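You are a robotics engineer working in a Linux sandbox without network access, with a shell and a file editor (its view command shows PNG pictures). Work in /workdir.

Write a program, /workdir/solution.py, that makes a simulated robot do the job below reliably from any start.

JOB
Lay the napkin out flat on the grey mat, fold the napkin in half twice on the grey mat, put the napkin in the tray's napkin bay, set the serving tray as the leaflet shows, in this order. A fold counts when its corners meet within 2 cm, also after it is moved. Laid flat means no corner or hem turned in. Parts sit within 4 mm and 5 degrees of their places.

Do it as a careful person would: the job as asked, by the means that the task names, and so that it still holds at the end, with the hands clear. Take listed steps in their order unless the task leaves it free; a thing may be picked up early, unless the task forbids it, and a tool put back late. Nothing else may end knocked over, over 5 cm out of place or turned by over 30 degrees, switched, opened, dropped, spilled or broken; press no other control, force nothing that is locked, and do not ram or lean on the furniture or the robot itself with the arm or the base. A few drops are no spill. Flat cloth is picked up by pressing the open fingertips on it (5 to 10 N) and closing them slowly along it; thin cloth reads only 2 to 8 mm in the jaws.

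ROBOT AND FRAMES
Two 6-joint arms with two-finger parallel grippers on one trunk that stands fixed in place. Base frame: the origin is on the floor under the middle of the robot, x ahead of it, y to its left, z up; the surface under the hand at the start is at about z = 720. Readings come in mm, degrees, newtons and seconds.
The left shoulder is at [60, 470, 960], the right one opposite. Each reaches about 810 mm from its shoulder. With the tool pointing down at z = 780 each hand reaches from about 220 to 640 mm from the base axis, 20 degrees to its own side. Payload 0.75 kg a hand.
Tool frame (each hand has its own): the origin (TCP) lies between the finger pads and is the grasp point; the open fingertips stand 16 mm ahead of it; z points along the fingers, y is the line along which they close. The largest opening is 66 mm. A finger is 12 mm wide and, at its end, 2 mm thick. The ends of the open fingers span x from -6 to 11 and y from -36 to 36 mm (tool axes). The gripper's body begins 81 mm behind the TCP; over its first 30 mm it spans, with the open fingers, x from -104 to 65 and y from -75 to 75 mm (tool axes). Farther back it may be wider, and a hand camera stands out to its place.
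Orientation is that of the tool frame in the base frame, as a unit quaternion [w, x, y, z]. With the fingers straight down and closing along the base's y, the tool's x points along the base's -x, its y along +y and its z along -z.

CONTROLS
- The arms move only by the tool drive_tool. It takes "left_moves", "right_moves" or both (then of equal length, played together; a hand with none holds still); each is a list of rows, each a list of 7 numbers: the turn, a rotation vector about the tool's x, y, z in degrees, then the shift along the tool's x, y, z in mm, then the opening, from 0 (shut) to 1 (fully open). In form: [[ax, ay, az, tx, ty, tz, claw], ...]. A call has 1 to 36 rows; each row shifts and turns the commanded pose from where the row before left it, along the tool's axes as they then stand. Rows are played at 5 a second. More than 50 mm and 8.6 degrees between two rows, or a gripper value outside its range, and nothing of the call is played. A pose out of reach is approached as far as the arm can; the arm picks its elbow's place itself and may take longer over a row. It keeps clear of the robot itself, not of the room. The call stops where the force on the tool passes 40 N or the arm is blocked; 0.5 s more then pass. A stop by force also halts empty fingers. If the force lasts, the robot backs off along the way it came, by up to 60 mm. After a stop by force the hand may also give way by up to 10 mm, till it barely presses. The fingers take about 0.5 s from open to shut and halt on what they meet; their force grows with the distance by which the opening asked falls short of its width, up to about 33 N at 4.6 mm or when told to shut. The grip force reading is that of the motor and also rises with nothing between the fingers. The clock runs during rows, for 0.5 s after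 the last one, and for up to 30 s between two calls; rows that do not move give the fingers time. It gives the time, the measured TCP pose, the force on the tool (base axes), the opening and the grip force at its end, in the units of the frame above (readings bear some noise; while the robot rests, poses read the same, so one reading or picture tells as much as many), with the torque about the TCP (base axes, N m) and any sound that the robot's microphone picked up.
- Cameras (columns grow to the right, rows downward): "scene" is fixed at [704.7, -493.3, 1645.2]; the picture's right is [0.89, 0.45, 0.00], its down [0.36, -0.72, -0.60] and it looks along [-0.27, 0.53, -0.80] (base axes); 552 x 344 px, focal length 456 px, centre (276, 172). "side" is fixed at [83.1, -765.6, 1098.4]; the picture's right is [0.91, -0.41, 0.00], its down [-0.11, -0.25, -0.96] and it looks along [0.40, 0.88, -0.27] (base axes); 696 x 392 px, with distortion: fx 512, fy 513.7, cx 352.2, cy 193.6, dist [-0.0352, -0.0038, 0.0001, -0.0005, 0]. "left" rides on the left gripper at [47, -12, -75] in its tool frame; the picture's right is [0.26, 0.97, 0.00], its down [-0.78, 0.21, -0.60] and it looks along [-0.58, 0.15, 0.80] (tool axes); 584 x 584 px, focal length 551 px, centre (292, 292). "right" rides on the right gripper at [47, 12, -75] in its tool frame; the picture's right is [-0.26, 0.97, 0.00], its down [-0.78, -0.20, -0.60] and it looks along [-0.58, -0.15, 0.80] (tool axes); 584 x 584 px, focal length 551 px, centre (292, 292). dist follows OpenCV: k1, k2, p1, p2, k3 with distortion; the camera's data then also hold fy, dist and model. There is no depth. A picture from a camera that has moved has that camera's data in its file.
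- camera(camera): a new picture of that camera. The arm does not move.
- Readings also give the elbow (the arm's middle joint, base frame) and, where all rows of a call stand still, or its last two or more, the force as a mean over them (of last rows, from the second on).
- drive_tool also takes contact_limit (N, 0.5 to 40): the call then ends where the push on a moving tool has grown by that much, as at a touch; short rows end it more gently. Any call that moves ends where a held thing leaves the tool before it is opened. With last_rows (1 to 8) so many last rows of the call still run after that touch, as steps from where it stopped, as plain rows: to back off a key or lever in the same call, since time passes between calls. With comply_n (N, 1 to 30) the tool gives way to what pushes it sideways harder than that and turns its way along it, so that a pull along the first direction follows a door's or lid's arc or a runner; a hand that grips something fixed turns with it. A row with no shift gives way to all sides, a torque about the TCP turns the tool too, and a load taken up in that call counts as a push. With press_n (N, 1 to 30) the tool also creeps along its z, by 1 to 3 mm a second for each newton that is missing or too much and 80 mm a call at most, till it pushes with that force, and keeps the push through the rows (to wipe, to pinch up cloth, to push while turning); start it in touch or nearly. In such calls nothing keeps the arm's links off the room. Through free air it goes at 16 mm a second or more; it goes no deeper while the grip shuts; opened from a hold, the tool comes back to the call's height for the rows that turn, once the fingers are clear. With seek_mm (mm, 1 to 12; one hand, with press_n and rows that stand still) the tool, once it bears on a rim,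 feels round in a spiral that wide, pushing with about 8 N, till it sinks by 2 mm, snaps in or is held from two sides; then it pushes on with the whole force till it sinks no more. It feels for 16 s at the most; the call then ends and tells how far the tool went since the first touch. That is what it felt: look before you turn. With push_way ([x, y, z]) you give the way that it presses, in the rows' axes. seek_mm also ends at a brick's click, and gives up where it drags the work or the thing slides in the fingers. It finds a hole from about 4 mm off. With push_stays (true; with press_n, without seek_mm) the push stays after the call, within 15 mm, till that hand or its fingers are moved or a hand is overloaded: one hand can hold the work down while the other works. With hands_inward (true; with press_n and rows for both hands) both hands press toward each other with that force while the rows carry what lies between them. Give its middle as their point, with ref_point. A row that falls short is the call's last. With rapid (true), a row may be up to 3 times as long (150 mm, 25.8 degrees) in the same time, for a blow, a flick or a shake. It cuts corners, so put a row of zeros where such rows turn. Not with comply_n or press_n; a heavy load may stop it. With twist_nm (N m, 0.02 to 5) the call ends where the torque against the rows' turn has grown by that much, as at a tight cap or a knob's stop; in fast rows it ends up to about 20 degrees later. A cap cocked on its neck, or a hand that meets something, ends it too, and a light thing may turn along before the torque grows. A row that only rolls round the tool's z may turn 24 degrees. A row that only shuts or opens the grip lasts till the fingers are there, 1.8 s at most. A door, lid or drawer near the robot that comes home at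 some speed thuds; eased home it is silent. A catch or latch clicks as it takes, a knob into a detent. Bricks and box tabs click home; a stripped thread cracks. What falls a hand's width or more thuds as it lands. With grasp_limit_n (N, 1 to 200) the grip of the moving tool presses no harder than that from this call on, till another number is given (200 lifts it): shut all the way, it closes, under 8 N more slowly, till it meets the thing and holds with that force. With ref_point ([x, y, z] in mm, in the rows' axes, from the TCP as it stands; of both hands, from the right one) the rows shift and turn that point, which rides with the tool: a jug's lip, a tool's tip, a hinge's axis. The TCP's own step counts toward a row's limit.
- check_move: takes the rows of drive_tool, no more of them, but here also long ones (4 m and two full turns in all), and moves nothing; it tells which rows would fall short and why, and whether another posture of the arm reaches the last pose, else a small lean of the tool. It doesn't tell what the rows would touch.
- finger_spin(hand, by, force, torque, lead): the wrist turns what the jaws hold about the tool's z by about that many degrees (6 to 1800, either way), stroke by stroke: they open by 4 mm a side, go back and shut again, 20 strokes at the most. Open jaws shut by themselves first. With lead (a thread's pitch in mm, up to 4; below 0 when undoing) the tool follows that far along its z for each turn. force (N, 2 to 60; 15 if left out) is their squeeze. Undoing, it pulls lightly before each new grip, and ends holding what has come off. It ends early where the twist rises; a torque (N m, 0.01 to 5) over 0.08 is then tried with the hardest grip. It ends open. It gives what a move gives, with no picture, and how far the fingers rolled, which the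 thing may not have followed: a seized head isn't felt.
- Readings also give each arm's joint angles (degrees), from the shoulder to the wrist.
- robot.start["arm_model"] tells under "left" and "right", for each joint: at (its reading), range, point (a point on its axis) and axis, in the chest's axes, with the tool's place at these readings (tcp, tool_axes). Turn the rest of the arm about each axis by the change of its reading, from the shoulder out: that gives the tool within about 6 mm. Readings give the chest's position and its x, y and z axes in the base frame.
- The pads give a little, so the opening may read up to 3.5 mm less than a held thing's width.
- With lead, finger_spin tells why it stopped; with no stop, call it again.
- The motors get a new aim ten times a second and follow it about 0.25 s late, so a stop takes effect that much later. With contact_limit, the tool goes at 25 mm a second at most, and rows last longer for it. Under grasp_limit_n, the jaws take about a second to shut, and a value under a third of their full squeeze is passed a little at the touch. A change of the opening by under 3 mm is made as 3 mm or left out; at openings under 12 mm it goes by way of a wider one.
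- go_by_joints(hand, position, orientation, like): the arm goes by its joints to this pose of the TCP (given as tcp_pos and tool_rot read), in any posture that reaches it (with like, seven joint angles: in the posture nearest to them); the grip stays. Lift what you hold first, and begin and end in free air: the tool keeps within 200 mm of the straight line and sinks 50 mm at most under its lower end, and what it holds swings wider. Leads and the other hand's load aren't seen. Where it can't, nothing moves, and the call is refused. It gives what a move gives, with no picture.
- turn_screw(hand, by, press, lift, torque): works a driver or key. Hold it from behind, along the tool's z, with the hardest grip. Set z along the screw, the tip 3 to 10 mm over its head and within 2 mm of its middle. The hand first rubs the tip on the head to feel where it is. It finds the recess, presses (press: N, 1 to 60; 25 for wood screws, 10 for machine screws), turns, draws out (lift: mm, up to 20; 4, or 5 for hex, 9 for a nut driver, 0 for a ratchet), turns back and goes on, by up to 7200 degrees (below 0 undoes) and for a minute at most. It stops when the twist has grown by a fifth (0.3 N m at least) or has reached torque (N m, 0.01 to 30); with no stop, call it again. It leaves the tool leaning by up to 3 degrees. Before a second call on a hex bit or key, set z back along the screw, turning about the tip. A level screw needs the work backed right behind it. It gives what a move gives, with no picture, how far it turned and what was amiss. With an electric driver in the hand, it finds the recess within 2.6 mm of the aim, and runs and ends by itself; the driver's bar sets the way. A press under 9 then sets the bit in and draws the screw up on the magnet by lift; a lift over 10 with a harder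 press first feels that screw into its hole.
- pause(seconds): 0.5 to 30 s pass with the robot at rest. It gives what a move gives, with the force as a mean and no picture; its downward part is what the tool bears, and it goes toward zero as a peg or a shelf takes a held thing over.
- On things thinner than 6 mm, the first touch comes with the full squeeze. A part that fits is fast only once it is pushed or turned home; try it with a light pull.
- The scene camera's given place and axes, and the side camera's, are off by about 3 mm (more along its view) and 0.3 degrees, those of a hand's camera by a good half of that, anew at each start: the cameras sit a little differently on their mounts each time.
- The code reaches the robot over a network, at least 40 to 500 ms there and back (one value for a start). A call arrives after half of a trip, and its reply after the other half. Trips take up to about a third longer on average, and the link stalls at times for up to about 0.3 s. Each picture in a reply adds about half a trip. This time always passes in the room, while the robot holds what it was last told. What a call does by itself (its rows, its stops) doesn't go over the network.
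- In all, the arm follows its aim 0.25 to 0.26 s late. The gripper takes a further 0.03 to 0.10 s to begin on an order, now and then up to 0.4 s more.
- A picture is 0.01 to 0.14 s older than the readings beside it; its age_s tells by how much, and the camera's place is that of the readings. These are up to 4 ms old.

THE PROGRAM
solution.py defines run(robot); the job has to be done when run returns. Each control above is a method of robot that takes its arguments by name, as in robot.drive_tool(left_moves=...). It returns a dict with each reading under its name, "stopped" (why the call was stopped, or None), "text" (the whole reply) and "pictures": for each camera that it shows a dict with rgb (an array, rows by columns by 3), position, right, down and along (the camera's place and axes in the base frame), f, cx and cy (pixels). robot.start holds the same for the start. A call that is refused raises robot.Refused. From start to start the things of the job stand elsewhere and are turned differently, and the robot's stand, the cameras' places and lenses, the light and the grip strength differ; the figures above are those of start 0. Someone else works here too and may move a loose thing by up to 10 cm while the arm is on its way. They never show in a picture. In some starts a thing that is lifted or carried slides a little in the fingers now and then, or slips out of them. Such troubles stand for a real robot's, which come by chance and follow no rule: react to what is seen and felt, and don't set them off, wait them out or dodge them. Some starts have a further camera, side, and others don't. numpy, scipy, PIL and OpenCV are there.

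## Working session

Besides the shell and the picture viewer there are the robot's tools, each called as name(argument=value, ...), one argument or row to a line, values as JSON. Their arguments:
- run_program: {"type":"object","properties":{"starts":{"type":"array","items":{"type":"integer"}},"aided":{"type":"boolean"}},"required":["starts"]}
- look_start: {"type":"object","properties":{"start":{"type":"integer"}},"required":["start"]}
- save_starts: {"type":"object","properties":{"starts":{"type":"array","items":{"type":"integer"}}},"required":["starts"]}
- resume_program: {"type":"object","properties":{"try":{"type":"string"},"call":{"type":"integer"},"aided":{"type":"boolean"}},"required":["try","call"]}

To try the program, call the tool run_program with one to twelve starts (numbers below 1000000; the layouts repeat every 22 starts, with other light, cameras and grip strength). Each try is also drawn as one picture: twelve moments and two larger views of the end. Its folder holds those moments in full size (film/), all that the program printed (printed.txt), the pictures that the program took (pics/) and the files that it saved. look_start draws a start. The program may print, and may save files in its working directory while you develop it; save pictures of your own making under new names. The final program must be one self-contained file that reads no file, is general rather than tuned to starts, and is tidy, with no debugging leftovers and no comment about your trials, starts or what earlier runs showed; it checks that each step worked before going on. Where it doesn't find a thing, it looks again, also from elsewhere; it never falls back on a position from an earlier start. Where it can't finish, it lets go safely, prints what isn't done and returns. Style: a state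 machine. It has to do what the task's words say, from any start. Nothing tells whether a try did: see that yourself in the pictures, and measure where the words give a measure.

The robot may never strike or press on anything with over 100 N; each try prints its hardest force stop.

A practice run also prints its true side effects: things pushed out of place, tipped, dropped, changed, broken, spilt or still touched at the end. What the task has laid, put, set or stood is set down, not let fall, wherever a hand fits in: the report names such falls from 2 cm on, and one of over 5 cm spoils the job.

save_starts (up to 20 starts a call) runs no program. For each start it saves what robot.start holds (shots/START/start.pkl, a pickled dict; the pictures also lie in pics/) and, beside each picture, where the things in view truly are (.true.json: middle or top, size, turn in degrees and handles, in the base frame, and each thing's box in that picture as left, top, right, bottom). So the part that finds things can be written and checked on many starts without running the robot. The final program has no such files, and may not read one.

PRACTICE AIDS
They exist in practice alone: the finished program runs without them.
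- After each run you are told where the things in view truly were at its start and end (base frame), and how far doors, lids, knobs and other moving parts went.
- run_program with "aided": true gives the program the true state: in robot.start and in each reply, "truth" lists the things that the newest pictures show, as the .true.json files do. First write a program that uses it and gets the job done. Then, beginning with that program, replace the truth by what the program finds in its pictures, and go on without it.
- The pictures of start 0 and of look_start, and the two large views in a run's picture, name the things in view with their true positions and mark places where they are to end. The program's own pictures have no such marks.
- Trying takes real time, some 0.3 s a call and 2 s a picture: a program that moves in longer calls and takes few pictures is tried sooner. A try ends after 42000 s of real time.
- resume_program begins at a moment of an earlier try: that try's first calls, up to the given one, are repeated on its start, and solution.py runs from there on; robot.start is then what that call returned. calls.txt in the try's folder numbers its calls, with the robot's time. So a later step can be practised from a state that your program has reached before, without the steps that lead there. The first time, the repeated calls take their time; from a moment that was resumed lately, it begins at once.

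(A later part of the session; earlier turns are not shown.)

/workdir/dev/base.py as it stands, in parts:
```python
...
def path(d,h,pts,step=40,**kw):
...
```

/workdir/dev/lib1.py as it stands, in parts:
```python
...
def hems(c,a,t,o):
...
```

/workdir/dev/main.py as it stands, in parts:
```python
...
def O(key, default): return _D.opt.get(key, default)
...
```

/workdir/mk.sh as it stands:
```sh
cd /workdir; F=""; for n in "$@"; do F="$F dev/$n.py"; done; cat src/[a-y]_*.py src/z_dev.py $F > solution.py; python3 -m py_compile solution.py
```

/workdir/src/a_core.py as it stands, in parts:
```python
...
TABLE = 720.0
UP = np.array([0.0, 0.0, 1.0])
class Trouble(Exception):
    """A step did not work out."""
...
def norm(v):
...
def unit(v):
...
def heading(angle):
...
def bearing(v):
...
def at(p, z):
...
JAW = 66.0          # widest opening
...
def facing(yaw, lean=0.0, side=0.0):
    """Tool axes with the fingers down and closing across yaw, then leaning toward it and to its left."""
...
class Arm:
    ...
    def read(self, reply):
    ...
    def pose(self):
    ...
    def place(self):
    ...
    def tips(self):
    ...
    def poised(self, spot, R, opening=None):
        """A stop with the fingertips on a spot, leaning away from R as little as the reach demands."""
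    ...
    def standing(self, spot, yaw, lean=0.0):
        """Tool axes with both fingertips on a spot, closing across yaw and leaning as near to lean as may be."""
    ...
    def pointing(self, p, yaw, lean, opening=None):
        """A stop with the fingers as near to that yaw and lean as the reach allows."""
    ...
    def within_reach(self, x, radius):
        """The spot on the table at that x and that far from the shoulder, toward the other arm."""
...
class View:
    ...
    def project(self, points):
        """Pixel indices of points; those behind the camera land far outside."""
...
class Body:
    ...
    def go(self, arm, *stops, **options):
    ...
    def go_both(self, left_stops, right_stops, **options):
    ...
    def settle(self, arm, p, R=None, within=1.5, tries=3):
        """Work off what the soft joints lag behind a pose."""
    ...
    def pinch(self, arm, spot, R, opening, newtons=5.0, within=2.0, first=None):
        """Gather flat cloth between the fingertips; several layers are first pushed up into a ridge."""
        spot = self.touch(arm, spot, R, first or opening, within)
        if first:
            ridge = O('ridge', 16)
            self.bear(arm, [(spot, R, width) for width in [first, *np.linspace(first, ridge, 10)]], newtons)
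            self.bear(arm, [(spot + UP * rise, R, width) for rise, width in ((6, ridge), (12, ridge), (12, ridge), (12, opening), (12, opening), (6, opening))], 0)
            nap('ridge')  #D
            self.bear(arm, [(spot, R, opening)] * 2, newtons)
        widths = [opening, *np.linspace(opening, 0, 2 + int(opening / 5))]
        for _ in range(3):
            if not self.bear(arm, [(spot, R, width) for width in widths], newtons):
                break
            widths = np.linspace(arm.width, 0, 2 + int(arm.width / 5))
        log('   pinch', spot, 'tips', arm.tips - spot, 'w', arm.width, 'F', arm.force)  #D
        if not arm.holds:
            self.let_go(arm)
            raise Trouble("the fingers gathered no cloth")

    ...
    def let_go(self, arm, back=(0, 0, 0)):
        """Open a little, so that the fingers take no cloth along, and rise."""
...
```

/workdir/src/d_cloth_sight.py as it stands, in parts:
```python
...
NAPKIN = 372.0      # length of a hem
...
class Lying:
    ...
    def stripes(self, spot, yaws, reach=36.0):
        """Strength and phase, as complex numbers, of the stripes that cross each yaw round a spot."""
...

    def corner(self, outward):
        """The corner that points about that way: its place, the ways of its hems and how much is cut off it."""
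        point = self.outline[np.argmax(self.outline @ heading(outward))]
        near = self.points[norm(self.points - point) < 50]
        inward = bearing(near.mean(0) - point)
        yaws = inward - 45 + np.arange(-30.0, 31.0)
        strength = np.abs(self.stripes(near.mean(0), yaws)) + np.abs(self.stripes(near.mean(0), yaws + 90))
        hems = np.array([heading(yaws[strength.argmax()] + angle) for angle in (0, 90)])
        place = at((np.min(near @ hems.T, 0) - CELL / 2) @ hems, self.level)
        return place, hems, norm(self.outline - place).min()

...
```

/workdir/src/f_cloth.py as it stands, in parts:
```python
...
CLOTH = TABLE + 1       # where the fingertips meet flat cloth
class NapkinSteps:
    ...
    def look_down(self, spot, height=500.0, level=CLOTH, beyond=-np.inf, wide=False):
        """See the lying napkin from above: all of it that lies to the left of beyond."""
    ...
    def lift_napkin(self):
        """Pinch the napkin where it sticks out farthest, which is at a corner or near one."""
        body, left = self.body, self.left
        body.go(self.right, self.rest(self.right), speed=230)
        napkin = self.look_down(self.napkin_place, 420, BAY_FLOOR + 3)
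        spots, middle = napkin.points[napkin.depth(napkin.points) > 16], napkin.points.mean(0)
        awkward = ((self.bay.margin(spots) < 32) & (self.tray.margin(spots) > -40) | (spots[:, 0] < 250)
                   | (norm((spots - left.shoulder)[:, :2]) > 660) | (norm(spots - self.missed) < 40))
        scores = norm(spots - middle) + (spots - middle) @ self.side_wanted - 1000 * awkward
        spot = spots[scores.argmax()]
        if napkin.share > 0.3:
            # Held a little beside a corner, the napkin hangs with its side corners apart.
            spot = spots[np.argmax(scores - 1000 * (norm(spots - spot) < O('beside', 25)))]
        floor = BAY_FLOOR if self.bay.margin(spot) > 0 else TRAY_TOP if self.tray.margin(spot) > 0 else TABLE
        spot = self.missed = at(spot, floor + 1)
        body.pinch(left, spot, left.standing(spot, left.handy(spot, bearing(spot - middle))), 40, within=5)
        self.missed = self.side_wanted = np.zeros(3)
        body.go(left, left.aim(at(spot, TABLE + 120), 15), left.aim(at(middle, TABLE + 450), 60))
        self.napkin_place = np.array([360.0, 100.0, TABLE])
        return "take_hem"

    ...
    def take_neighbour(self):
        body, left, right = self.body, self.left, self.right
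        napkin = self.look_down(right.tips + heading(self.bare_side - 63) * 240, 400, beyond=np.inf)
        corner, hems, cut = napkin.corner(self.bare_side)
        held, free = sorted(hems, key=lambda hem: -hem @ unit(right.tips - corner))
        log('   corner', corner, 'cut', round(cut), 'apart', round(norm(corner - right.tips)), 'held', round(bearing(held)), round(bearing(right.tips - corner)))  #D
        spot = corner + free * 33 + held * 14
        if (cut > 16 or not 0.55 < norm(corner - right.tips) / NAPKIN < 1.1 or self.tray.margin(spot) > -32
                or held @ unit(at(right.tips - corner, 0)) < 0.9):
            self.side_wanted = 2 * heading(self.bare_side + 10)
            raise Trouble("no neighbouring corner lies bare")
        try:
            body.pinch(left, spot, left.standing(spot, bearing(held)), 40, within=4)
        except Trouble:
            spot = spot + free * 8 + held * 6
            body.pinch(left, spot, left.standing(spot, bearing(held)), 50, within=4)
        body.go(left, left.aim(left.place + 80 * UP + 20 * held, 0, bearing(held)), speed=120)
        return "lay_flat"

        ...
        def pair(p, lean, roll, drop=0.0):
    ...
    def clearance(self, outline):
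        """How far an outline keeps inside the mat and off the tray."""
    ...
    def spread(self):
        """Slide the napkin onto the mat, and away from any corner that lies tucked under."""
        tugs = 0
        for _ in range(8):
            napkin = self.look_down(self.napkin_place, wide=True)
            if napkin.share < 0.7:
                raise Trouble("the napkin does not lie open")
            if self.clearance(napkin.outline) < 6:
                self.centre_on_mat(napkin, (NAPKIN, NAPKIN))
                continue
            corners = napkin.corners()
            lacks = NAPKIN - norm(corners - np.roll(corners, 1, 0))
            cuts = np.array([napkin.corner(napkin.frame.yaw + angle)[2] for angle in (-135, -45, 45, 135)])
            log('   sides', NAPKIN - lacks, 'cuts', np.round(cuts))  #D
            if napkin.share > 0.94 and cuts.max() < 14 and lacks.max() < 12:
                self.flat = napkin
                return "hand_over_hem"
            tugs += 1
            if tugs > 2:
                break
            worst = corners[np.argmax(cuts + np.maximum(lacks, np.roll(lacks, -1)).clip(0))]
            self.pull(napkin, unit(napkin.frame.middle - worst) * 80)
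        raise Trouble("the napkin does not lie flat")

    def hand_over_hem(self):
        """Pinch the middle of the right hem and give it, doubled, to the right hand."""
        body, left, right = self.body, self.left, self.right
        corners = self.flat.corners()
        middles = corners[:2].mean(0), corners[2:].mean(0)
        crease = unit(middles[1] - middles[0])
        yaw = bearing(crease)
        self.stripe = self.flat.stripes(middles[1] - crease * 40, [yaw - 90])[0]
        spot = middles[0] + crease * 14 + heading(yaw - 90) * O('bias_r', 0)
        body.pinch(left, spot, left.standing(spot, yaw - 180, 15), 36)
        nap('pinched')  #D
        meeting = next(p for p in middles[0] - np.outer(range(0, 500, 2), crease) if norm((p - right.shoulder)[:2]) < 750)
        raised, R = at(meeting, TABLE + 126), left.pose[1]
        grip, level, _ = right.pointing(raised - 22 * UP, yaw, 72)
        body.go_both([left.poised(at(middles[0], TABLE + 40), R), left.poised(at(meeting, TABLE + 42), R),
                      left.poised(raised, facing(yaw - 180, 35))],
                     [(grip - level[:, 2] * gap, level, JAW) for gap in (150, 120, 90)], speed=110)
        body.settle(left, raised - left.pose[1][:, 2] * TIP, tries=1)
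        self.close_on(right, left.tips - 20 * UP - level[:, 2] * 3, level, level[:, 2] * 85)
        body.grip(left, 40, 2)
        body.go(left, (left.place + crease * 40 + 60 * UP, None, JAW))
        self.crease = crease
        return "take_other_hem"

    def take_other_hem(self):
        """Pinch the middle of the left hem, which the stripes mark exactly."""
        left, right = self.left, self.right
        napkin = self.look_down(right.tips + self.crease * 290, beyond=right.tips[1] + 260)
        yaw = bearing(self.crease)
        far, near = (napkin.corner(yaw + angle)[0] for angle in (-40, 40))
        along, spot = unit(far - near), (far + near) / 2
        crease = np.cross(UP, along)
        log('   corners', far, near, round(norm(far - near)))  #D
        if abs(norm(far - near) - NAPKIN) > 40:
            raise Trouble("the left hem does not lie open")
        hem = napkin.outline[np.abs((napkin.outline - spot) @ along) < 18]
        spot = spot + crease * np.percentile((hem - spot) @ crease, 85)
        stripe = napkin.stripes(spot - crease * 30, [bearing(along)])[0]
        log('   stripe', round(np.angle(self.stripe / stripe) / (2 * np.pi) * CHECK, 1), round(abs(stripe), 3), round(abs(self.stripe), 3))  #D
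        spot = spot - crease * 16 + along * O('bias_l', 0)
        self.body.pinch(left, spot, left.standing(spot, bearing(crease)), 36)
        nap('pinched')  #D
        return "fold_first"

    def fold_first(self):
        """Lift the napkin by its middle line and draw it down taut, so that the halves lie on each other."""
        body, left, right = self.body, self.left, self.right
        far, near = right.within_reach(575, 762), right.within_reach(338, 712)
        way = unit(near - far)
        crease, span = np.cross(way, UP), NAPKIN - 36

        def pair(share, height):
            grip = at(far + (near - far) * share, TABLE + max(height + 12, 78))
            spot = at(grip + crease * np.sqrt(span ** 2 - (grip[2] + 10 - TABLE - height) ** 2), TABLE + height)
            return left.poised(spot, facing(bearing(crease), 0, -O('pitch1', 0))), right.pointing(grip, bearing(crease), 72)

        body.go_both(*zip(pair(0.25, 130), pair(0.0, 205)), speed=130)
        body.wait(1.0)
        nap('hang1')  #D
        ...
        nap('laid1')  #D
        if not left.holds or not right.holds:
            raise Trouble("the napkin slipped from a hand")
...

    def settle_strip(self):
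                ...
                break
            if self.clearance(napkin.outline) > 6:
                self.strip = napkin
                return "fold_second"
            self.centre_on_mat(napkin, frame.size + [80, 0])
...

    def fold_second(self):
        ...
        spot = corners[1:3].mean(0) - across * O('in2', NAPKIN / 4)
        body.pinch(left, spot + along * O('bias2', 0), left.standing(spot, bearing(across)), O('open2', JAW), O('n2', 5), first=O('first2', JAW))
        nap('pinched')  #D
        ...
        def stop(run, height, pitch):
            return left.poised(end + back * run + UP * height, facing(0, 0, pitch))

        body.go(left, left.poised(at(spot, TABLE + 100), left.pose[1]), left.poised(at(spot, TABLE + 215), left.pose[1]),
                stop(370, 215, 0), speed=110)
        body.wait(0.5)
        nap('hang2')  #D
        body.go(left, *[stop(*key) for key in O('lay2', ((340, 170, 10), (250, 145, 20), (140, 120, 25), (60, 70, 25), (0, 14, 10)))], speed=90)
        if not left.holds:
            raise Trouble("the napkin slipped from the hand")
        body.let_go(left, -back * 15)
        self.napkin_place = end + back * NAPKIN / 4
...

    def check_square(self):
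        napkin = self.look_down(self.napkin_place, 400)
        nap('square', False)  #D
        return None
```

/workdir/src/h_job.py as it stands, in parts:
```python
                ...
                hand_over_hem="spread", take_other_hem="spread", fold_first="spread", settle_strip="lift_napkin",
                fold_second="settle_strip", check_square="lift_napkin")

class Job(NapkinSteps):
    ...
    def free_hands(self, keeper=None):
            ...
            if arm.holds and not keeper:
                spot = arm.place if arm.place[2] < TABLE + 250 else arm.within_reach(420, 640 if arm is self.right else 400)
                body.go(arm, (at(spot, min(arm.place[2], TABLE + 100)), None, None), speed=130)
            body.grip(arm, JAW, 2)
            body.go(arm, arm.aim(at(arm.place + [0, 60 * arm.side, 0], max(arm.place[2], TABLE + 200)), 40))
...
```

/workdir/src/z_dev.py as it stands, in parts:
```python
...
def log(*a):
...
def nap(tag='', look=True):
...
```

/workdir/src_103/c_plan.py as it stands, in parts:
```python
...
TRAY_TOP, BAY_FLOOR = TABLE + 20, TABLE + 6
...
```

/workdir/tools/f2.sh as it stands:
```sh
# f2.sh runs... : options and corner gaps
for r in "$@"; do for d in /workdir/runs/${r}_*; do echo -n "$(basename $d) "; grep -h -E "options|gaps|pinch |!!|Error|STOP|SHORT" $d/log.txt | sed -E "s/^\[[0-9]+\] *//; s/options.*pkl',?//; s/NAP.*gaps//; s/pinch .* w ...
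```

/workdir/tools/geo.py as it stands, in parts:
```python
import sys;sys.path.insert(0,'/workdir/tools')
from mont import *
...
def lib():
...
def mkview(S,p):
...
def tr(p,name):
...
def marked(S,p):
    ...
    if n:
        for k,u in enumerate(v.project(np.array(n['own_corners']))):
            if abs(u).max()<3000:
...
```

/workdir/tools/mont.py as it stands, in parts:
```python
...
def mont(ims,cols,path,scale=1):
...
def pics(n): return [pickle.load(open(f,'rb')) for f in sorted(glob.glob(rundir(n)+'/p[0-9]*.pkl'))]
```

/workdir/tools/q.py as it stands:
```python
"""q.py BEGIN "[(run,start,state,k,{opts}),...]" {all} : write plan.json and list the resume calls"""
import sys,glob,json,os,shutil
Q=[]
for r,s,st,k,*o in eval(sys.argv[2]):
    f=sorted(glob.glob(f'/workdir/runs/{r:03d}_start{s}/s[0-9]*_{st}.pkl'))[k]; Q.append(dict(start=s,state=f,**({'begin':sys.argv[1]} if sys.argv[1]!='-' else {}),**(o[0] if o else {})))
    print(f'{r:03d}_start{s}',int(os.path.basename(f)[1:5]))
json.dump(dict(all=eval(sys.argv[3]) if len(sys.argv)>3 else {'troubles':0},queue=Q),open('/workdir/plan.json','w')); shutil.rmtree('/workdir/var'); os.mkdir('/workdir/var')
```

resume_program(
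  try="110_start6",
  call=218,
  aided=true,
)

```text
start 6: the program ran to its end; ended at 454 s after 19 calls; force stops 0; side effects: none; picture: runs/120_start6/film.png
truly, at the start (base frame, mm): napkin middle [356.0, -28.0, 747.0], its own corners [[263.0, 68.0, 727.0], [301.0, -100.0, 727.0], [350.0, -38.0, 797.0], [444.0, 70.0, 727.0]], 21% lying open; grey mat top [518.0, 370.0, 720.0], turned -90.0 degrees; tray's napkin bay top [345.0, -21.0, 726.0], turned -89.0 degrees; serving tray middle [385.0, -20.0, 730.0], turned -89.0 degrees; oil cruet middle [603.0, -199.0, 767.0], turned 83.0 degrees; yellow stopper middle [549.0, -279.0, 733.0], turned 86.0 degrees; salt pot middle [442.0, -247.0, 743.0], turned -38.0 degrees; blue lid middle [480.0, -364.0, 732.0], turned -91.0 degrees; oregano pot middle [357.0, -249.0, 743.0], turned -5.0 degrees; green lid middle [341.0, -349.0, 732.0], turned -11.0 degrees; pepper pot middle [275.0, -221.0, 743.0], turned 3.0 degrees; black lid middle [250.0, -316.0, 732.0], turned 95.0 degrees; caper jar middle [443.0, -525.0, 753.0], turned -90.0 degrees; olive oil tin middle [312.0, -525.0, 740.0], turned 0.0 degrees; sea salt box middle [533.0, -520.0, 740.0], turned -86.0 degrees; shipping label middle [593.0, -645.0, 795.0], turned -90.0 degrees
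truly, at the end (base frame, mm): napkin middle [380.0, 250.0, 728.0], its own corners [[428.0, 321.0, 736.0], [420.0, 353.0, 723.0], [460.0, 361.0, 721.0], [462.0, 329.0, 728.0]], 24% lying open; grey mat top [518.0, 370.0, 720.0], turned -90.0 degrees; tray's napkin bay top [345.0, -21.0, 726.0], turned -89.0 degrees; serving tray middle [385.0, -20.0, 730.0], turned -89.0 degrees; oil cruet middle [603.0, -199.0, 767.0], turned 83.0 degrees; yellow stopper middle [549.0, -279.0, 733.0], turned 86.0 degrees; salt pot middle [442.0, -247.0, 743.0], turned -38.0 degrees; blue lid middle [480.0, -364.0, 732.0], turned -91.0 degrees; oregano pot middle [357.0, -249.0, 743.0], turned -5.0 degrees; green lid middle [341.0, -349.0, 732.0], turned -11.0 degrees; pepper pot middle [275.0, -221.0, 743.0], turned 3.0 degrees; black lid middle [250.0, -316.0, 732.0], turned 95.0 degrees; olive oil tin middle [312.0, -525.0, 740.0], turned 0.0 degrees; caper jar middle [443.0, -525.0, 753.0], turned -90.0 degrees
```

```bash
cd /workdir && sh tools/f2.sh 118 119 120; python3 tools/st.py "[('%d:6'%r,'check_square',0) for r in (118,119,120)]" 330 "(230,560,130,460)" 3
```

```text
118_start6 |ridge  [340,14,348,5,354,335]|STOP drive_tool stopped in row 13 (left hand): the held thing left the tool; the commanded pose is now the measured one|w 3.6|pinched  [308,22,328,2,330,305]|hang2  [47,34,19,13,29,36]|square  [50,40,9,1,10,49]|
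119_start6  open2: 48|ridge  [333,13,342,4,346,329]|STOP drive_tool stopped in row 9 (left hand): the held thing left the tool; the commanded pose is now the measured one|w 2.7|pinched  [297,20,317,1,317,297]|hang2  [56,22,24,13,36,45]|square  [41,33,19,4,20,37]|
120_start6  first2: 0,bias2: 6|w 9.1|pinched  [321,13,331,3,334,318]|hang2  [61,38,39,31,68,41]|square  [35,40,32,35,53,48]|
```

View /workdir/view/m.png

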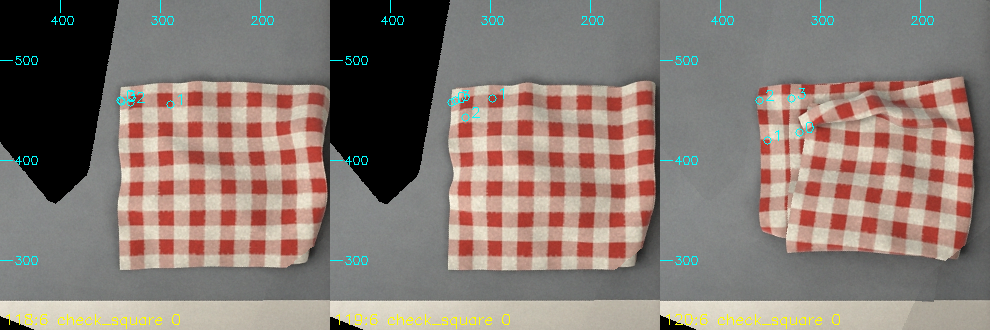

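```bash
cd /workdir && python3 - <<'E'
s=open('src/f_cloth.py').read()
s=s.replace('''            return left.poised(end + back * run + UP * height, facing(0, 0, pitch))''','''            return left.poised(end + back * run * O('runs', 1) + UP * height * O('scale', 1), facing(0, 0, pitch))''')
s=s.replace("left.poised(at(spot, TABLE + 215), left.pose[1]),\n                stop(370","left.poised(at(spot, TABLE + 215 * O('scale', 1)), left.pose[1]),\n                stop(370")
s=s.replace('''        if not left.holds:
            raise Trouble("the napkin slipped from the hand")
        body.let_go(left, -back * 15)''','''        nap('laid2')  #D
        if not left.holds:
            raise Trouble("the napkin slipped from the hand")
        body.let_go(left, -back * 15)''')
open('src/f_cloth.py','w').write(s)
E
sh mk.sh main; python3 tools/q.py - "[(110,6,'fold_second',0,o) for o in ({'in2':174,'first2':0,'open2':44,'scale':1.35,'runs':1.1},{'in2':10,'first2':0,'open2':44,'scale':1.35,'runs':1.1},{'n2':12,'ridge':26})]"
```

```text
110_start6 218
110_start6 218
110_start6 218
```

resume_program(
  try="110_start6",
  call=218,
  aided=true,
)

```text
start 6: the program ran to its end; ended at 456 s after 18 calls; force stops 0; side effects: none; picture: runs/121_start6/film.png
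truly, at the start (base frame, mm): napkin middle [356.0, -28.0, 747.0], its own corners [[263.0, 68.0, 727.0], [301.0, -100.0, 727.0], [350.0, -38.0, 797.0], [444.0, 70.0, 727.0]], 21% lying open; grey mat top [518.0, 370.0, 720.0], turned -90.0 degrees; tray's napkin bay top [345.0, -21.0, 726.0], turned -89.0 degrees; serving tray middle [385.0, -20.0, 730.0], turned -89.0 degrees; oil cruet middle [603.0, -199.0, 767.0], turned 83.0 degrees; yellow stopper middle [549.0, -279.0, 733.0], turned 86.0 degrees; salt pot middle [442.0, -247.0, 743.0], turned -38.0 degrees; blue lid middle [480.0, -364.0, 732.0], turned -91.0 degrees; oregano pot middle [357.0, -249.0, 743.0], turned -5.0 degrees; green lid middle [341.0, -349.0, 732.0], turned -11.0 degrees; pepper pot middle [275.0, -221.0, 743.0], turned 3.0 degrees; black lid middle [250.0, -316.0, 732.0], turned 95.0 degrees; caper jar middle [443.0, -525.0, 753.0], turned -90.0 degrees; olive oil tin middle [312.0, -525.0, 740.0], turned 0.0 degrees; sea salt box middle [533.0, -520.0, 740.0], turned -86.0 degrees; shipping label middle [593.0, -645.0, 795.0], turned -90.0 degrees
truly, at the end (base frame, mm): napkin middle [383.0, 297.0, 727.0], its own corners [[347.0, 406.0, 723.0], [404.0, 407.0, 727.0], [339.0, 420.0, 723.0], [334.0, 415.0, 730.0]], 25% lying open; grey mat top [518.0, 370.0, 720.0], turned -90.0 degrees; tray's napkin bay top [345.0, -21.0, 726.0], turned -89.0 degrees; serving tray middle [385.0, -20.0, 730.0], turned -89.0 degrees; oil cruet middle [603.0, -199.0, 767.0], turned 83.0 degrees; yellow stopper middle [549.0, -279.0, 733.0], turned 86.0 degrees; salt pot middle [442.0, -247.0, 743.0], turned -38.0 degrees; blue lid middle [480.0, -364.0, 732.0], turned -91.0 degrees; oregano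 pot middle [357.0, -249.0, 743.0], turned -5.0 degrees; green lid middle [341.0, -349.0, 732.0], turned -11.0 degrees; pepper pot middle [275.0, -221.0, 743.0], turned 3.0 degrees; black lid middle [250.0, -316.0, 732.0], turned 95.0 degrees; olive oil tin middle [312.0, -525.0, 740.0], turned 0.0 degrees; caper jar middle [443.0, -525.0, 753.0], turned -90.0 degrees
```

resume_program(
  try="110_start6",
  call=218,
  aided=true,
)

```text
start 6: the program ran to its end; ended at 455 s after 18 calls; force stops 0; side effects: none; picture: runs/122_start6/film.png
truly, at the start (base frame, mm): napkin middle [356.0, -28.0, 747.0], its own corners [[263.0, 68.0, 727.0], [301.0, -100.0, 727.0], [350.0, -38.0, 797.0], [444.0, 70.0, 727.0]], 21% lying open; grey mat top [518.0, 370.0, 720.0], turned -90.0 degrees; tray's napkin bay top [345.0, -21.0, 726.0], turned -89.0 degrees; serving tray middle [385.0, -20.0, 730.0], turned -89.0 degrees; oil cruet middle [603.0, -199.0, 767.0], turned 83.0 degrees; yellow stopper middle [549.0, -279.0, 733.0], turned 86.0 degrees; salt pot middle [442.0, -247.0, 743.0], turned -38.0 degrees; blue lid middle [480.0, -364.0, 732.0], turned -91.0 degrees; oregano pot middle [357.0, -249.0, 743.0], turned -5.0 degrees; green lid middle [341.0, -349.0, 732.0], turned -11.0 degrees; pepper pot middle [275.0, -221.0, 743.0], turned 3.0 degrees; black lid middle [250.0, -316.0, 732.0], turned 95.0 degrees; caper jar middle [443.0, -525.0, 753.0], turned -90.0 degrees; olive oil tin middle [312.0, -525.0, 740.0], turned 0.0 degrees; sea salt box middle [533.0, -520.0, 740.0], turned -86.0 degrees; shipping label middle [593.0, -645.0, 795.0], turned -90.0 degrees
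truly, at the end (base frame, mm): napkin middle [381.0, 343.0, 731.0], its own corners [[483.0, 291.0, 721.0], [388.0, 338.0, 724.0], [372.0, 277.0, 728.0], [499.0, 523.0, 726.0]], 35% lying open; grey mat top [518.0, 370.0, 720.0], turned -90.0 degrees; tray's napkin bay top [345.0, -21.0, 726.0], turned -89.0 degrees; serving tray middle [385.0, -20.0, 730.0], turned -89.0 degrees; oil cruet middle [603.0, -199.0, 767.0], turned 83.0 degrees; yellow stopper middle [549.0, -279.0, 733.0], turned 86.0 degrees; salt pot middle [442.0, -247.0, 743.0], turned -38.0 degrees; blue lid middle [480.0, -364.0, 732.0], turned -91.0 degrees; oregano pot middle [357.0, -249.0, 743.0], turned -5.0 degrees; green lid middle [341.0, -349.0, 732.0], turned -11.0 degrees; pepper pot middle [275.0, -221.0, 743.0], turned 3.0 degrees; black lid middle [250.0, -316.0, 732.0], turned 95.0 degrees; olive oil tin middle [312.0, -525.0, 740.0], turned 0.0 degrees; caper jar middle [443.0, -525.0, 753.0], turned -90.0 degrees; folded t-shirt middle [421.0, 799.0, 751.0], turned -89.0 degrees; folded t-shirt middle [418.0, 803.0, 730.0], turned -91.0 degrees
```

resume_program(
  try="110_start6",
  call=218,
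  aided=true,
)

```text
start 6: the program ran to its end; ended at 458 s after 22 calls; force stops 0; side effects: none; picture: runs/123_start6/film.png
truly, at the start (base frame, mm): napkin middle [356.0, -28.0, 747.0], its own corners [[263.0, 68.0, 727.0], [301.0, -100.0, 727.0], [350.0, -38.0, 797.0], [444.0, 70.0, 727.0]], 21% lying open; grey mat top [518.0, 370.0, 720.0], turned -90.0 degrees; tray's napkin bay top [345.0, -21.0, 726.0], turned -89.0 degrees; serving tray middle [385.0, -20.0, 730.0], turned -89.0 degrees; oil cruet middle [603.0, -199.0, 767.0], turned 83.0 degrees; yellow stopper middle [549.0, -279.0, 733.0], turned 86.0 degrees; salt pot middle [442.0, -247.0, 743.0], turned -38.0 degrees; blue lid middle [480.0, -364.0, 732.0], turned -91.0 degrees; oregano pot middle [357.0, -249.0, 743.0], turned -5.0 degrees; green lid middle [341.0, -349.0, 732.0], turned -11.0 degrees; pepper pot middle [275.0, -221.0, 743.0], turned 3.0 degrees; black lid middle [250.0, -316.0, 732.0], turned 95.0 degrees; caper jar middle [443.0, -525.0, 753.0], turned -90.0 degrees; olive oil tin middle [312.0, -525.0, 740.0], turned 0.0 degrees; sea salt box middle [533.0, -520.0, 740.0], turned -86.0 degrees; shipping label middle [593.0, -645.0, 795.0], turned -90.0 degrees
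truly, at the end (base frame, mm): napkin middle [382.0, 237.0, 727.0], its own corners [[465.0, 327.0, 721.0], [464.0, 310.0, 721.0], [454.0, 330.0, 721.0], [456.0, 334.0, 722.0]], 24% lying open; grey mat top [518.0, 370.0, 720.0], turned -90.0 degrees; tray's napkin bay top [345.0, -21.0, 726.0], turned -89.0 degrees; serving tray middle [385.0, -20.0, 730.0], turned -89.0 degrees; oil cruet middle [603.0, -199.0, 767.0], turned 83.0 degrees; yellow stopper middle [549.0, -279.0, 733.0], turned 86.0 degrees; salt pot middle [442.0, -247.0, 743.0], turned -38.0 degrees; blue lid middle [480.0, -364.0, 732.0], turned -91.0 degrees; oregano pot middle [357.0, -249.0, 743.0], turned -5.0 degrees; green lid middle [341.0, -349.0, 732.0], turned -11.0 degrees; pepper pot middle [275.0, -221.0, 743.0], turned 3.0 degrees; black lid middle [250.0, -316.0, 732.0], turned 95.0 degrees; olive oil tin middle [312.0, -525.0, 740.0], turned 0.0 degrees; caper jar middle [443.0, -525.0, 753.0], turned -90.0 degrees
```

```bash
cd /workdir && sh tools/f2.sh 121 122 123 | sed 's/drive_tool stopped[^|]*//'; python3 tools/sc.py "[('%d:6'%r,'hang2',0) for r in (121,122,123)]" 330 "(380,550,860)" 420 3; cp view/m.png view/a.png; python3 tools/st.py "[('%d:6'%r,'check_square',0) for r in (121,122,123)]" 330 "(230,560,130,460)" 3; python3 -c "
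import cv2,numpy as np;cv2.imwrite('view/m.png',np.vstack([cv2.imread('view/a.png'),cv2.imread('view/m.png')]))"
```

```text
121_start6  in2: 174,first2: 0,open2: 44,scale: 1.35,runs: 1.1|w 2.5|pinched  [365,10,367,7,373,358]|hang2  [50,56,22,15,23,57]|laid2  [57,66,9,17,16,70]|square  [57,66,9,17,16,70]|
122_start6  in2: 10,first2: 0,open2: 44,scale: 1.35,runs: 1.1|w 2.3|pinched  [332,29,359,7,358,333]|hang2  [105,303,349,235,230,158]|laid2  [106,64,277,232,112,215]|square  [106,63,276,232,112,215]|
123_start6  n2: 12,ridge: 26|ridge  [341,9,342,8,350,332]|w 3.0|pinched  [299,13,307,5,313,294]|hang2  [44,19,22,15,37,31]|laid2  [15,21,4,12,11,25]|square  [17,22,4,11,11,25]|
```

View /workdir/view/m.png

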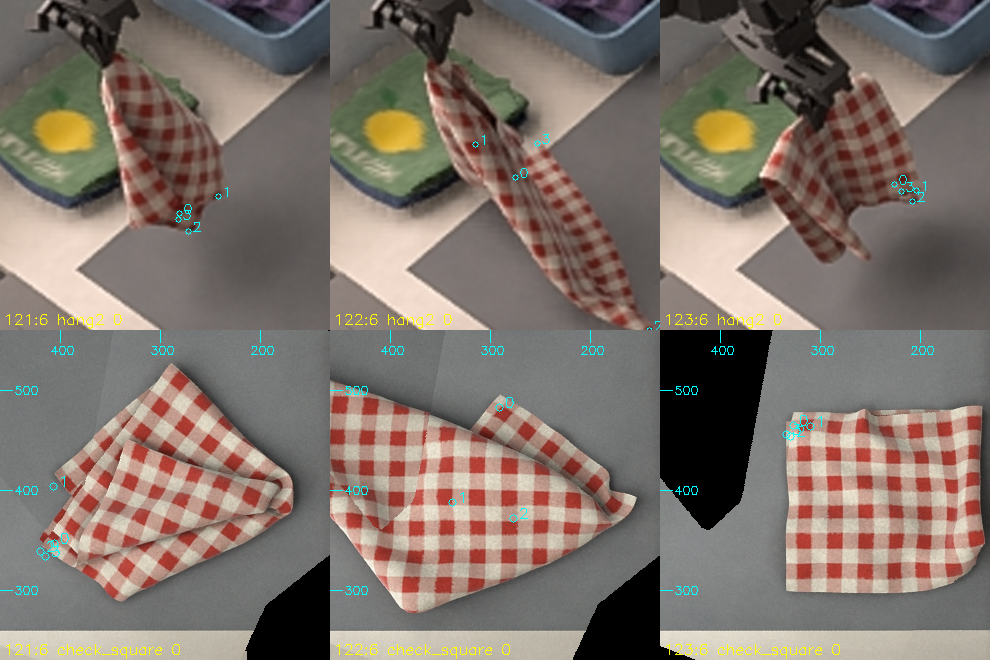

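```bash
cd /workdir; sh tools/sum.sh 110 0 8 4 11 16 2 6 5 | sed -E 's/\|[0-9]+ (cl|laid)[^|]*//g; s/!! take_neighbour no neighbouring corner lies bare/XX/g; s/ gaps[^|]*//g' | cut -c1-520; python3 tools/st.py "[('110:%d'%s,'take_neighbour',k) for s,k in ((0,0),(8,0),(4,0),(4,1),(11,0),(11,1),(11,2),(2,0),(16,0),(16,1),(16,2),(6,0))]" 300 "(250,750,80,580)" 4
```

```text
--- 0: hang 463|55 cut 30 apart 260 held -72 -70|55 XX|57 !! recover the right hand cannot reach [474 171 820]|59 !! recover the right hand cannot reach [474 171 820]|61 !! recover the right hand cannot reach [474 171 820]| t=121.1 real=512
--- 8: hang 467|57 cut 30 apart 267 held -71 -73|57 XX|59 !! recover the right hand cannot reach [475 173 820]|61 !! recover the right hand cannot reach [475 173 820]|63 !! recover the right hand cannot reach [475 173 820]| t=126.0 real=553
--- 4: hang 442|58 cut 26 apart 302 held -61 -62|58 XX|80 !! lift_napkin the fingers gathered no cloth|hang 454|122 cut 6 apart 253 held -62 -54|160 sides [358 317 380 379] cuts [7 24 4 8]|186 sides [371 343 374 375] cuts [6 5 3 9]|210 sides [356 383 362 372] cuts [7 7 3 8]|210 !! spread the napkin does not lie flat|hang 431|hang 443|hang 423|253 across 17|hang 467|269 across 15|270 SHORT left hand row 7 (row 7: the arm can't take that pose from th|if time.time() - _D.t0 > O('real', 2400): raise SystemError('out of
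--- 11: hang 395|hang 403|hang 395|57 across 1|hang 443|74 across 1|hang 470|106 cut 22 apart 289 held -67 -65|106 XX|hang 498?|149 cut 23 apart 166 held -26 -34|149 XX|154 SHORT right hand row 7 (row 7: the arm can't take that pose from t|hang 491|192 cut 7 apart 266 held -77 -72|if time.time() - _D.t0 > O('real', 2400): raise SystemError('out of re|SystemError: out of real time| t=443.8 real=2401
--- 16: hang 455|48 !! take_hem the fingers missed the hanging napkin|hang 459|74 cut 28 apart 278 held -74 -65|74 XX|hang 455|116 cut 13 apart 177 held 87 60|116 XX|hang 463|158 cut 17 apart 265 held -70 -64|158 XX| t=331.3 real=1734
--- 2: hang 375|hang 379|hang 379|57 across 9|hang 423|75 across 12|hang 479|106 cut 6 apart 289 held -69 -65|142 sides [375 375 381 353] cuts [7 9 5 20]|164 sides [378 377 380 377] cuts [7 9 4 5]| t=417.8 real=2192
--- 6: hang 319|hang 359|hang 355|57 across 11|hang 411|74 across 14|hang 459|100 SHORT right hand row 2 (row 2: the arm can't take that pose from t|105 cut 8 apart 288 held -76 -79|165 sides [374 372 376 377] cuts [7 6 9 8]| t=446.3 real=2296
--- 5: hang 471|57 cut 5 apart 313 held -73 -67|108 sides [376 374 377 378] cuts [5 6 5 6]|141 !! take_other_hem the fingers gathered no cloth|215 sides [382 304 379 381] cuts [4 10 6 6]|230 sides [376 353 380 382] cuts [5 15 8 5]|252 !! spread the napkin does not lie flat|hang 442?|296 cut 6 apart 281 held -77 -63|302 STOP drive_tool stopped in row 10 (left hand): the held thing left|nap('laid') #D|if time.time() - _D.t0 > O('real', 2400): raise SystemError('out of re|SystemError: out of real time| t=530.5 real=24
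```

View /workdir/view/m.png

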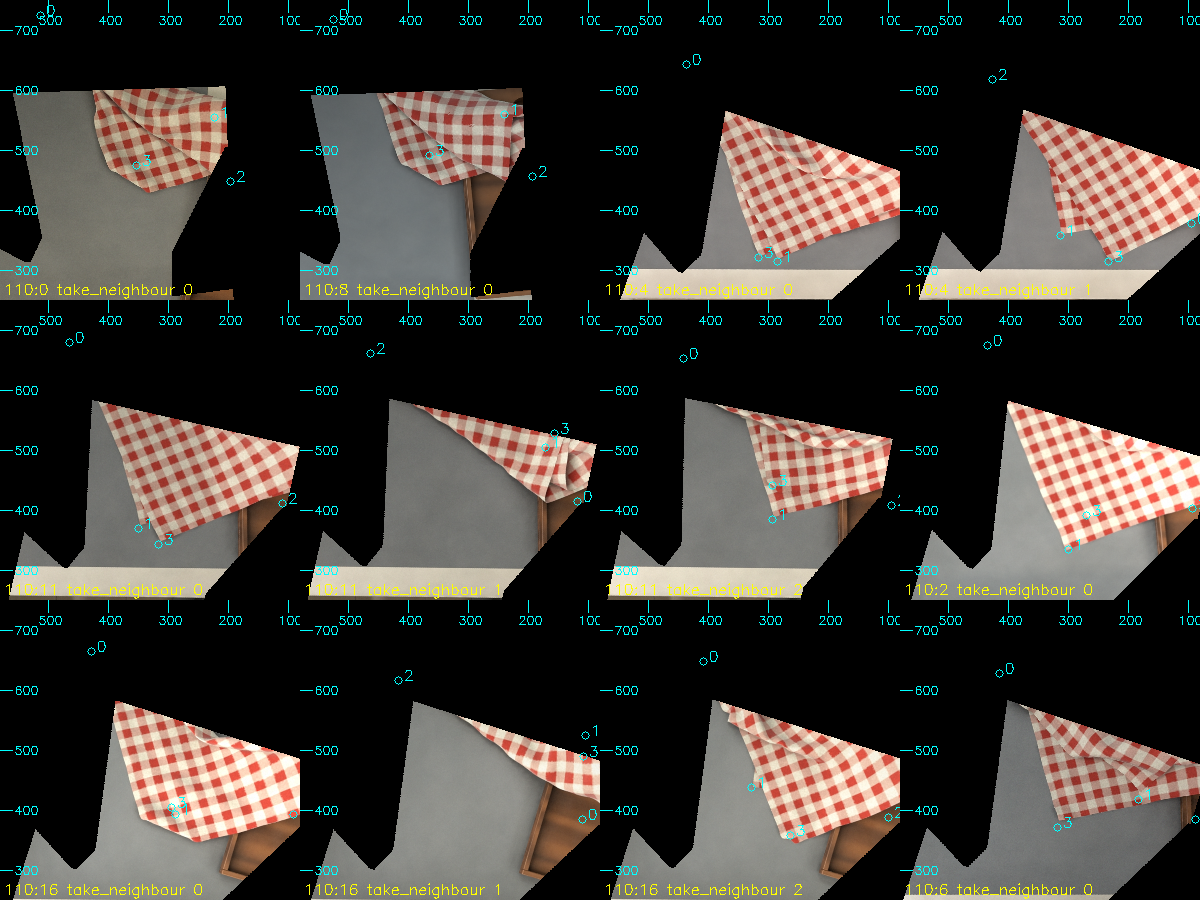

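```bash
cd /workdir && python3 - <<'E'
import sys;sys.path.insert(0,'/workdir/tools')
from geo import *
S=lib();ims=[];N=300
for r in ('110:14','110:19','110:6'):
  P=pics(r); Q=[p for p in P if p['tag']=='pinched'][:2]+[p for p in P if p['tag']=='hang1']
  ims.append(cv2.resize([p for p in P if p['tag']=='near!'][-1]['rgb'][::-1,::-1],(N,N),interpolation=cv2.INTER_AREA))
  for p,C in zip(Q,((520,400,730),(510,310,780),(620,240,850))):
    v=mkview(S,p);C=np.array(C,float);c=v.project(C);w=480*v.focal[0]/np.linalg.norm(C-v.eye);s=N/w
    im=cv2.warpAffine(p['rgb'],np.array([[s,0,N/2-s*c[0]],[0,s,N/2-s*c[1]]]),(N,N),flags=cv2.INTER_CUBIC);n=tr(p,'napkin')
    for j,q in enumerate(v.project(np.array(n['own_corners']))):
        q=((q-c)*s+N/2).astype(int);cv2.circle(im,tuple(map(int,q)),3,(0,255,255),1);cv2.putText(im,str(j),(int(q[0])+4,int(q[1])),0,0.45,(0,255,255),1)
    ims.append(im)
mont(ims,4,'/workdir/view/m.png')
E
```

```text
(no output)
```

View /workdir/view/m.png

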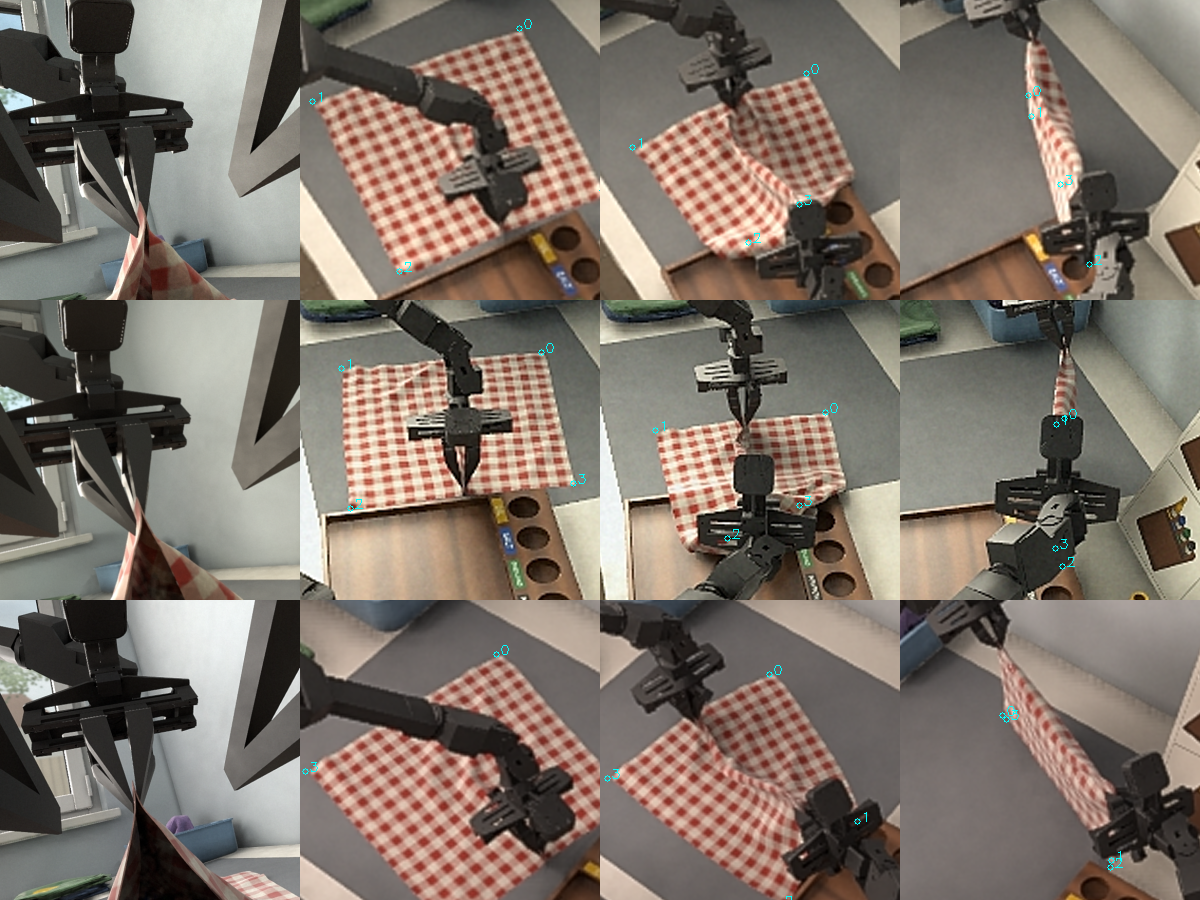

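```bash
cd /workdir && cat > tools/f1.py <<'E'
"""f1.py runs : fold-1 offsets (top layer minus bottom: along the crease toward left, across outward) and stripe readings"""
import sys,re,glob,json,numpy as np
for r in sys.argv[1:]:
  for d in sorted(glob.glob(f'/workdir/runs/{r.replace(":","_start")}'+('' if ':' in r else '_*'))):
    out=[];flat=None
    for l in open(d+'/log.txt'):
        m=re.search(r'(\w+) NAP (\[\[.*?\]\])',l)
        if 'stripe' in l or 'corners [' in l: out.append(re.sub(r'\[.*?\]|\s+',' ',l).strip())
        if not m: continue
        c=np.array(json.loads(m[2]),float)
        if m[1]=='pinched' and np.linalg.norm(c-np.roll(c,1,0),axis=1).min()>100: 
            o=np.argsort(-c[:,1]); flat=flat or [sorted(o[:2],key=lambda k:c[k,0]),sorted(o[2:],key=lambda k:c[k,0])]
        if m[1] in('laid1','strip') and flat:
            a=c[flat[0]].mean(0)-c[flat[1]].mean(0);a/=np.linalg.norm(a);x=np.cross(a,[0,0,1])
            out.append(m[1]+' far-near '+' '.join(f'{n}({(c[p[1]]-c[p[0]])@a:.0f},{(c[p[1]]-c[p[0]])@x:.0f})' for n,p in zip('LR',flat)))
        if m[1]=='curtain': flat=None
    if out: print(d.split('/')[-1],' | '.join(out))
E
python3 tools/f1.py 110 103:5
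```

```text
110_start14 corners     361 | stripe -10.8 0.016 0.037 | laid1 far-near L(23,-27) R(121,-46)
110_start19 corners     336 | stripe 12.4 0.031 0.034 | laid1 far-near L(15,0) R(28,-19)
110_start2 corners     370 | stripe -4.1 0.016 0.037 | laid1 far-near L(10,2) R(4,2)
110_start5 corners     379 | stripe -3.4 0.038 0.037
110_start6 corners     374 | stripe 0.6 0.037 0.038 | laid1 far-near L(9,3) R(3,2)
103_start5 corners     371 | stripe 3.1 0.034 0.039 | laid1 far-near L(-1,5) R(-7,-3)
```

```bash
cd /workdir && python3 - <<'E'
s=open('src/a_core.py').read()
s=s.replace("ridge = O('ridge', 16)","ridge = O('ridge', 26)")
open('src/a_core.py','w').write(s)

s=open('src/d_cloth_sight.py').read()
s=s.replace("def corner(self, outward):","def corner(self, outward, reach=50.0):")
s=s.replace("        place = at((np.min(near @ hems.T, 0)","        near = near[norm(near - point) < reach]\n        place = at((np.min(near @ hems.T, 0)")
open('src/d_cloth_sight.py','w').write(s)

s=open('src/f_cloth.py').read()
s=s.replace("scores = norm(spots - middle) + (spots - middle) @ self.side_wanted - 1000 * awkward","scores = (norm(spots - middle) if self.wanted is None else -norm(spots - self.wanted)) - 1000 * awkward")
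s=s.replace("        if napkin.share > 0.3:\n","        if napkin.share > 0.6:\n")
s=s.replace("self.missed = self.side_wanted = np.zeros(3)","self.missed, self.wanted = np.zeros(3), None")
s=s.replace("self.side_wanted = 2 * heading(self.bare_side + 10)","self.wanted = corner + heading(self.bare_side - 30) * 150")
s=s.replace("if (cut > 16 or not 0.55","if (cut > 26.5 or not 0.55")
s=s.replace("        for _ in range(8):\n            napkin = self.look_down(self.napkin_place, wide=True)","        for _ in range(10):\n            napkin = self.look_down(self.napkin_place, wide=True)")
s=s.replace("if tugs > 2:","if tugs > 3:")
a=s.index("        self.stripe = self.flat"); b=s.index("        spot = middles[0] + crease * 14"); s=s[:a]+s[b:]
a=s.index("        meeting = next("); b=s.index("        body.settle(left, raised")
s=s[:a]+'''        meeting = next(p for p in middles[0] - np.outer(range(0, 500, 2), crease) if norm((p - right.shoulder)[:2]) < 766)
        height, R = TABLE + O('hand_h', 215), left.pose[1]
        raised = at(meeting, height)
        grip, level, _ = right.pointing(raised - 22 * UP, yaw, 76)
        body.go_both([left.poised(at(spot, TABLE + 100), R), left.poised(at(spot, height), R),
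                      left.poised(raised, facing(yaw - 180, 35))],
                     [(grip - level[:, 2] * gap, level, JAW) for gap in (170, 140, 100)], speed=110)
'''+s[b:]
s=s.replace("self.look_down(right.tips + self.crease * 290, beyond=right.tips[1] + 260)","self.look_down(right.tips + self.crease * 250, beyond=right.tips[1] + 220)")
s=s.replace("if abs(norm(far - near) - NAPKIN) > 40:","if abs(norm(far - near) - NAPKIN) > 80:")
a=s.index("        stripe = napkin.stripes(spot"); b=s.index("        spot = spot - crease * 16"); s=s[:a]+s[b:]
s=s.replace("left.standing(spot, bearing(crease)), 36)","left.standing(spot, bearing(crease)), 40)")
s=s.replace("left.standing(spot, yaw - 180, 15), 36)","left.standing(spot, yaw - 180, 15), 40)")
s=s.replace("        body.go_both(*zip(pair(0.25, 130), pair(0.0, 205)), speed=130)\n",'''        level = right.tips + unit(at(left.tips - right.tips, 0)) * (span - 10)
        body.go(left, left.poised(level, left.pose[1]), speed=130)
        body.go_both(*zip(pair(0.0, 205)), speed=130)
''')
s=s.replace("            if self.clearance(napkin.outline) > 6:\n                self.strip","            if self.clearance(napkin.outline) > 6:\n                nap('strip', False)  #D\n                self.strip")
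s=s.replace("O('n2', 5)","O('n2', 12)")
s=s.replace("facing(0, 0, pitch))","facing(O('yaw2', 0), 0, pitch * np.cos(np.radians(O('yaw2', 0)))))")
s=s.replace("((340, 170, 10), (250, 145, 20), (140, 120, 25), (60, 70, 25), (0, 14, 10))","((340, 170, 10), (250, 145, 25), (140, 110, 38), (60, 60, 40), (0, 14, 40))")
s=s.replace(" * O('runs', 1)","").replace(" * O('scale', 1)","")
a=s.index("    def check_square")
s=s[:a]+'''    def check_square(self):
        napkin = self.square = self.look_down(self.napkin_place, 400)
        nap('square', False)  #D
        return "stow"

    def stow(self):
        """Take the folded napkin by its fold and draw it over the tray's rim into the bay."""
        body, left, frame, bay = self.body, self.left, self.square.frame, self.bay
        spot = frame.place(0, -frame.size[1] / 2 + O('in3', 16), CLOTH)
        body.pinch(left, spot, left.standing(spot, frame.yaw), O('open3', 56), 2, within=4)
        nap('pinched3')  #D
        rim = bay.size[1] / 2

        def stop(y, height):
            return left.poised(bay.place(0, y, TABLE + height), facing(bay.yaw))

        body.go(left, left.poised(at(spot, TABLE + 50), left.pose[1]), stop(rim + 10, O('h3', 75)), stop(rim - 70, O('h3', 75)), speed=70)
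        nap('over')  #D
        body.go(left, stop(-30, 50), stop(-rim + 42, 20), speed=70)
        nap('in')  #D
        body.let_go(left)
        self.look_down(bay.middle, 400, BAY_FLOOR + 4)
        nap('stowed', False)  #D
        return None
'''
open('src/f_cloth.py','w').write(s)

s=open('src/h_job.py').read()
s=s.replace("self.missed = self.side_wanted = np.zeros(3)","self.missed, self.wanted = np.zeros(3), None")
s=s.replace('''                spot = arm.place if arm.place[2] < TABLE + 250 else arm.within_reach(420, 640 if arm is self.right else 400)
                body.go(arm, (at(spot, min(arm.place[2], TABLE + 100)), None, None), speed=130)
''','''                out = at(arm.place - arm.shoulder, 0)
                spot = arm.shoulder + unit(out) * min(norm(out), 730)
                if arm.place[2] > TABLE + 250:
                    spot = arm.within_reach(420, 700 if arm is self.right else 400)
                body.go(arm, (at(spot, min(arm.place[2], TABLE + 110)), None, None), speed=130)
''')
s=s.replace('check_square="lift_napkin")','check_square="lift_napkin", stow="check_square")')
open('src/h_job.py','w').write(s)
E
sh mk.sh main; python3 tools/dry.py "[0,6,10,19]"; python3 tools/q.py - "[(110,6,'fold_second',0,{}),(110,6,'fold_second',0,{'yaw2':-180,'until':'stow'}),(110,19,'hand_over_hem',0,{})]"
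```

```text
start 0
    lift_napkin unreachable left [269.8  67.8 736.1] [ 59.4  40.6  95.   10.   44.2 -75.4]
    time 268
start 6
    lift_napkin unreachable left [292.3 -78.6 710.2] [ 63.9  70.3  38.6  10.1  69.  -74.5]
    time 248
start 10
    time 270
start 19
    time 324
110_start6 218
110_start6 218
110_start19 95
```

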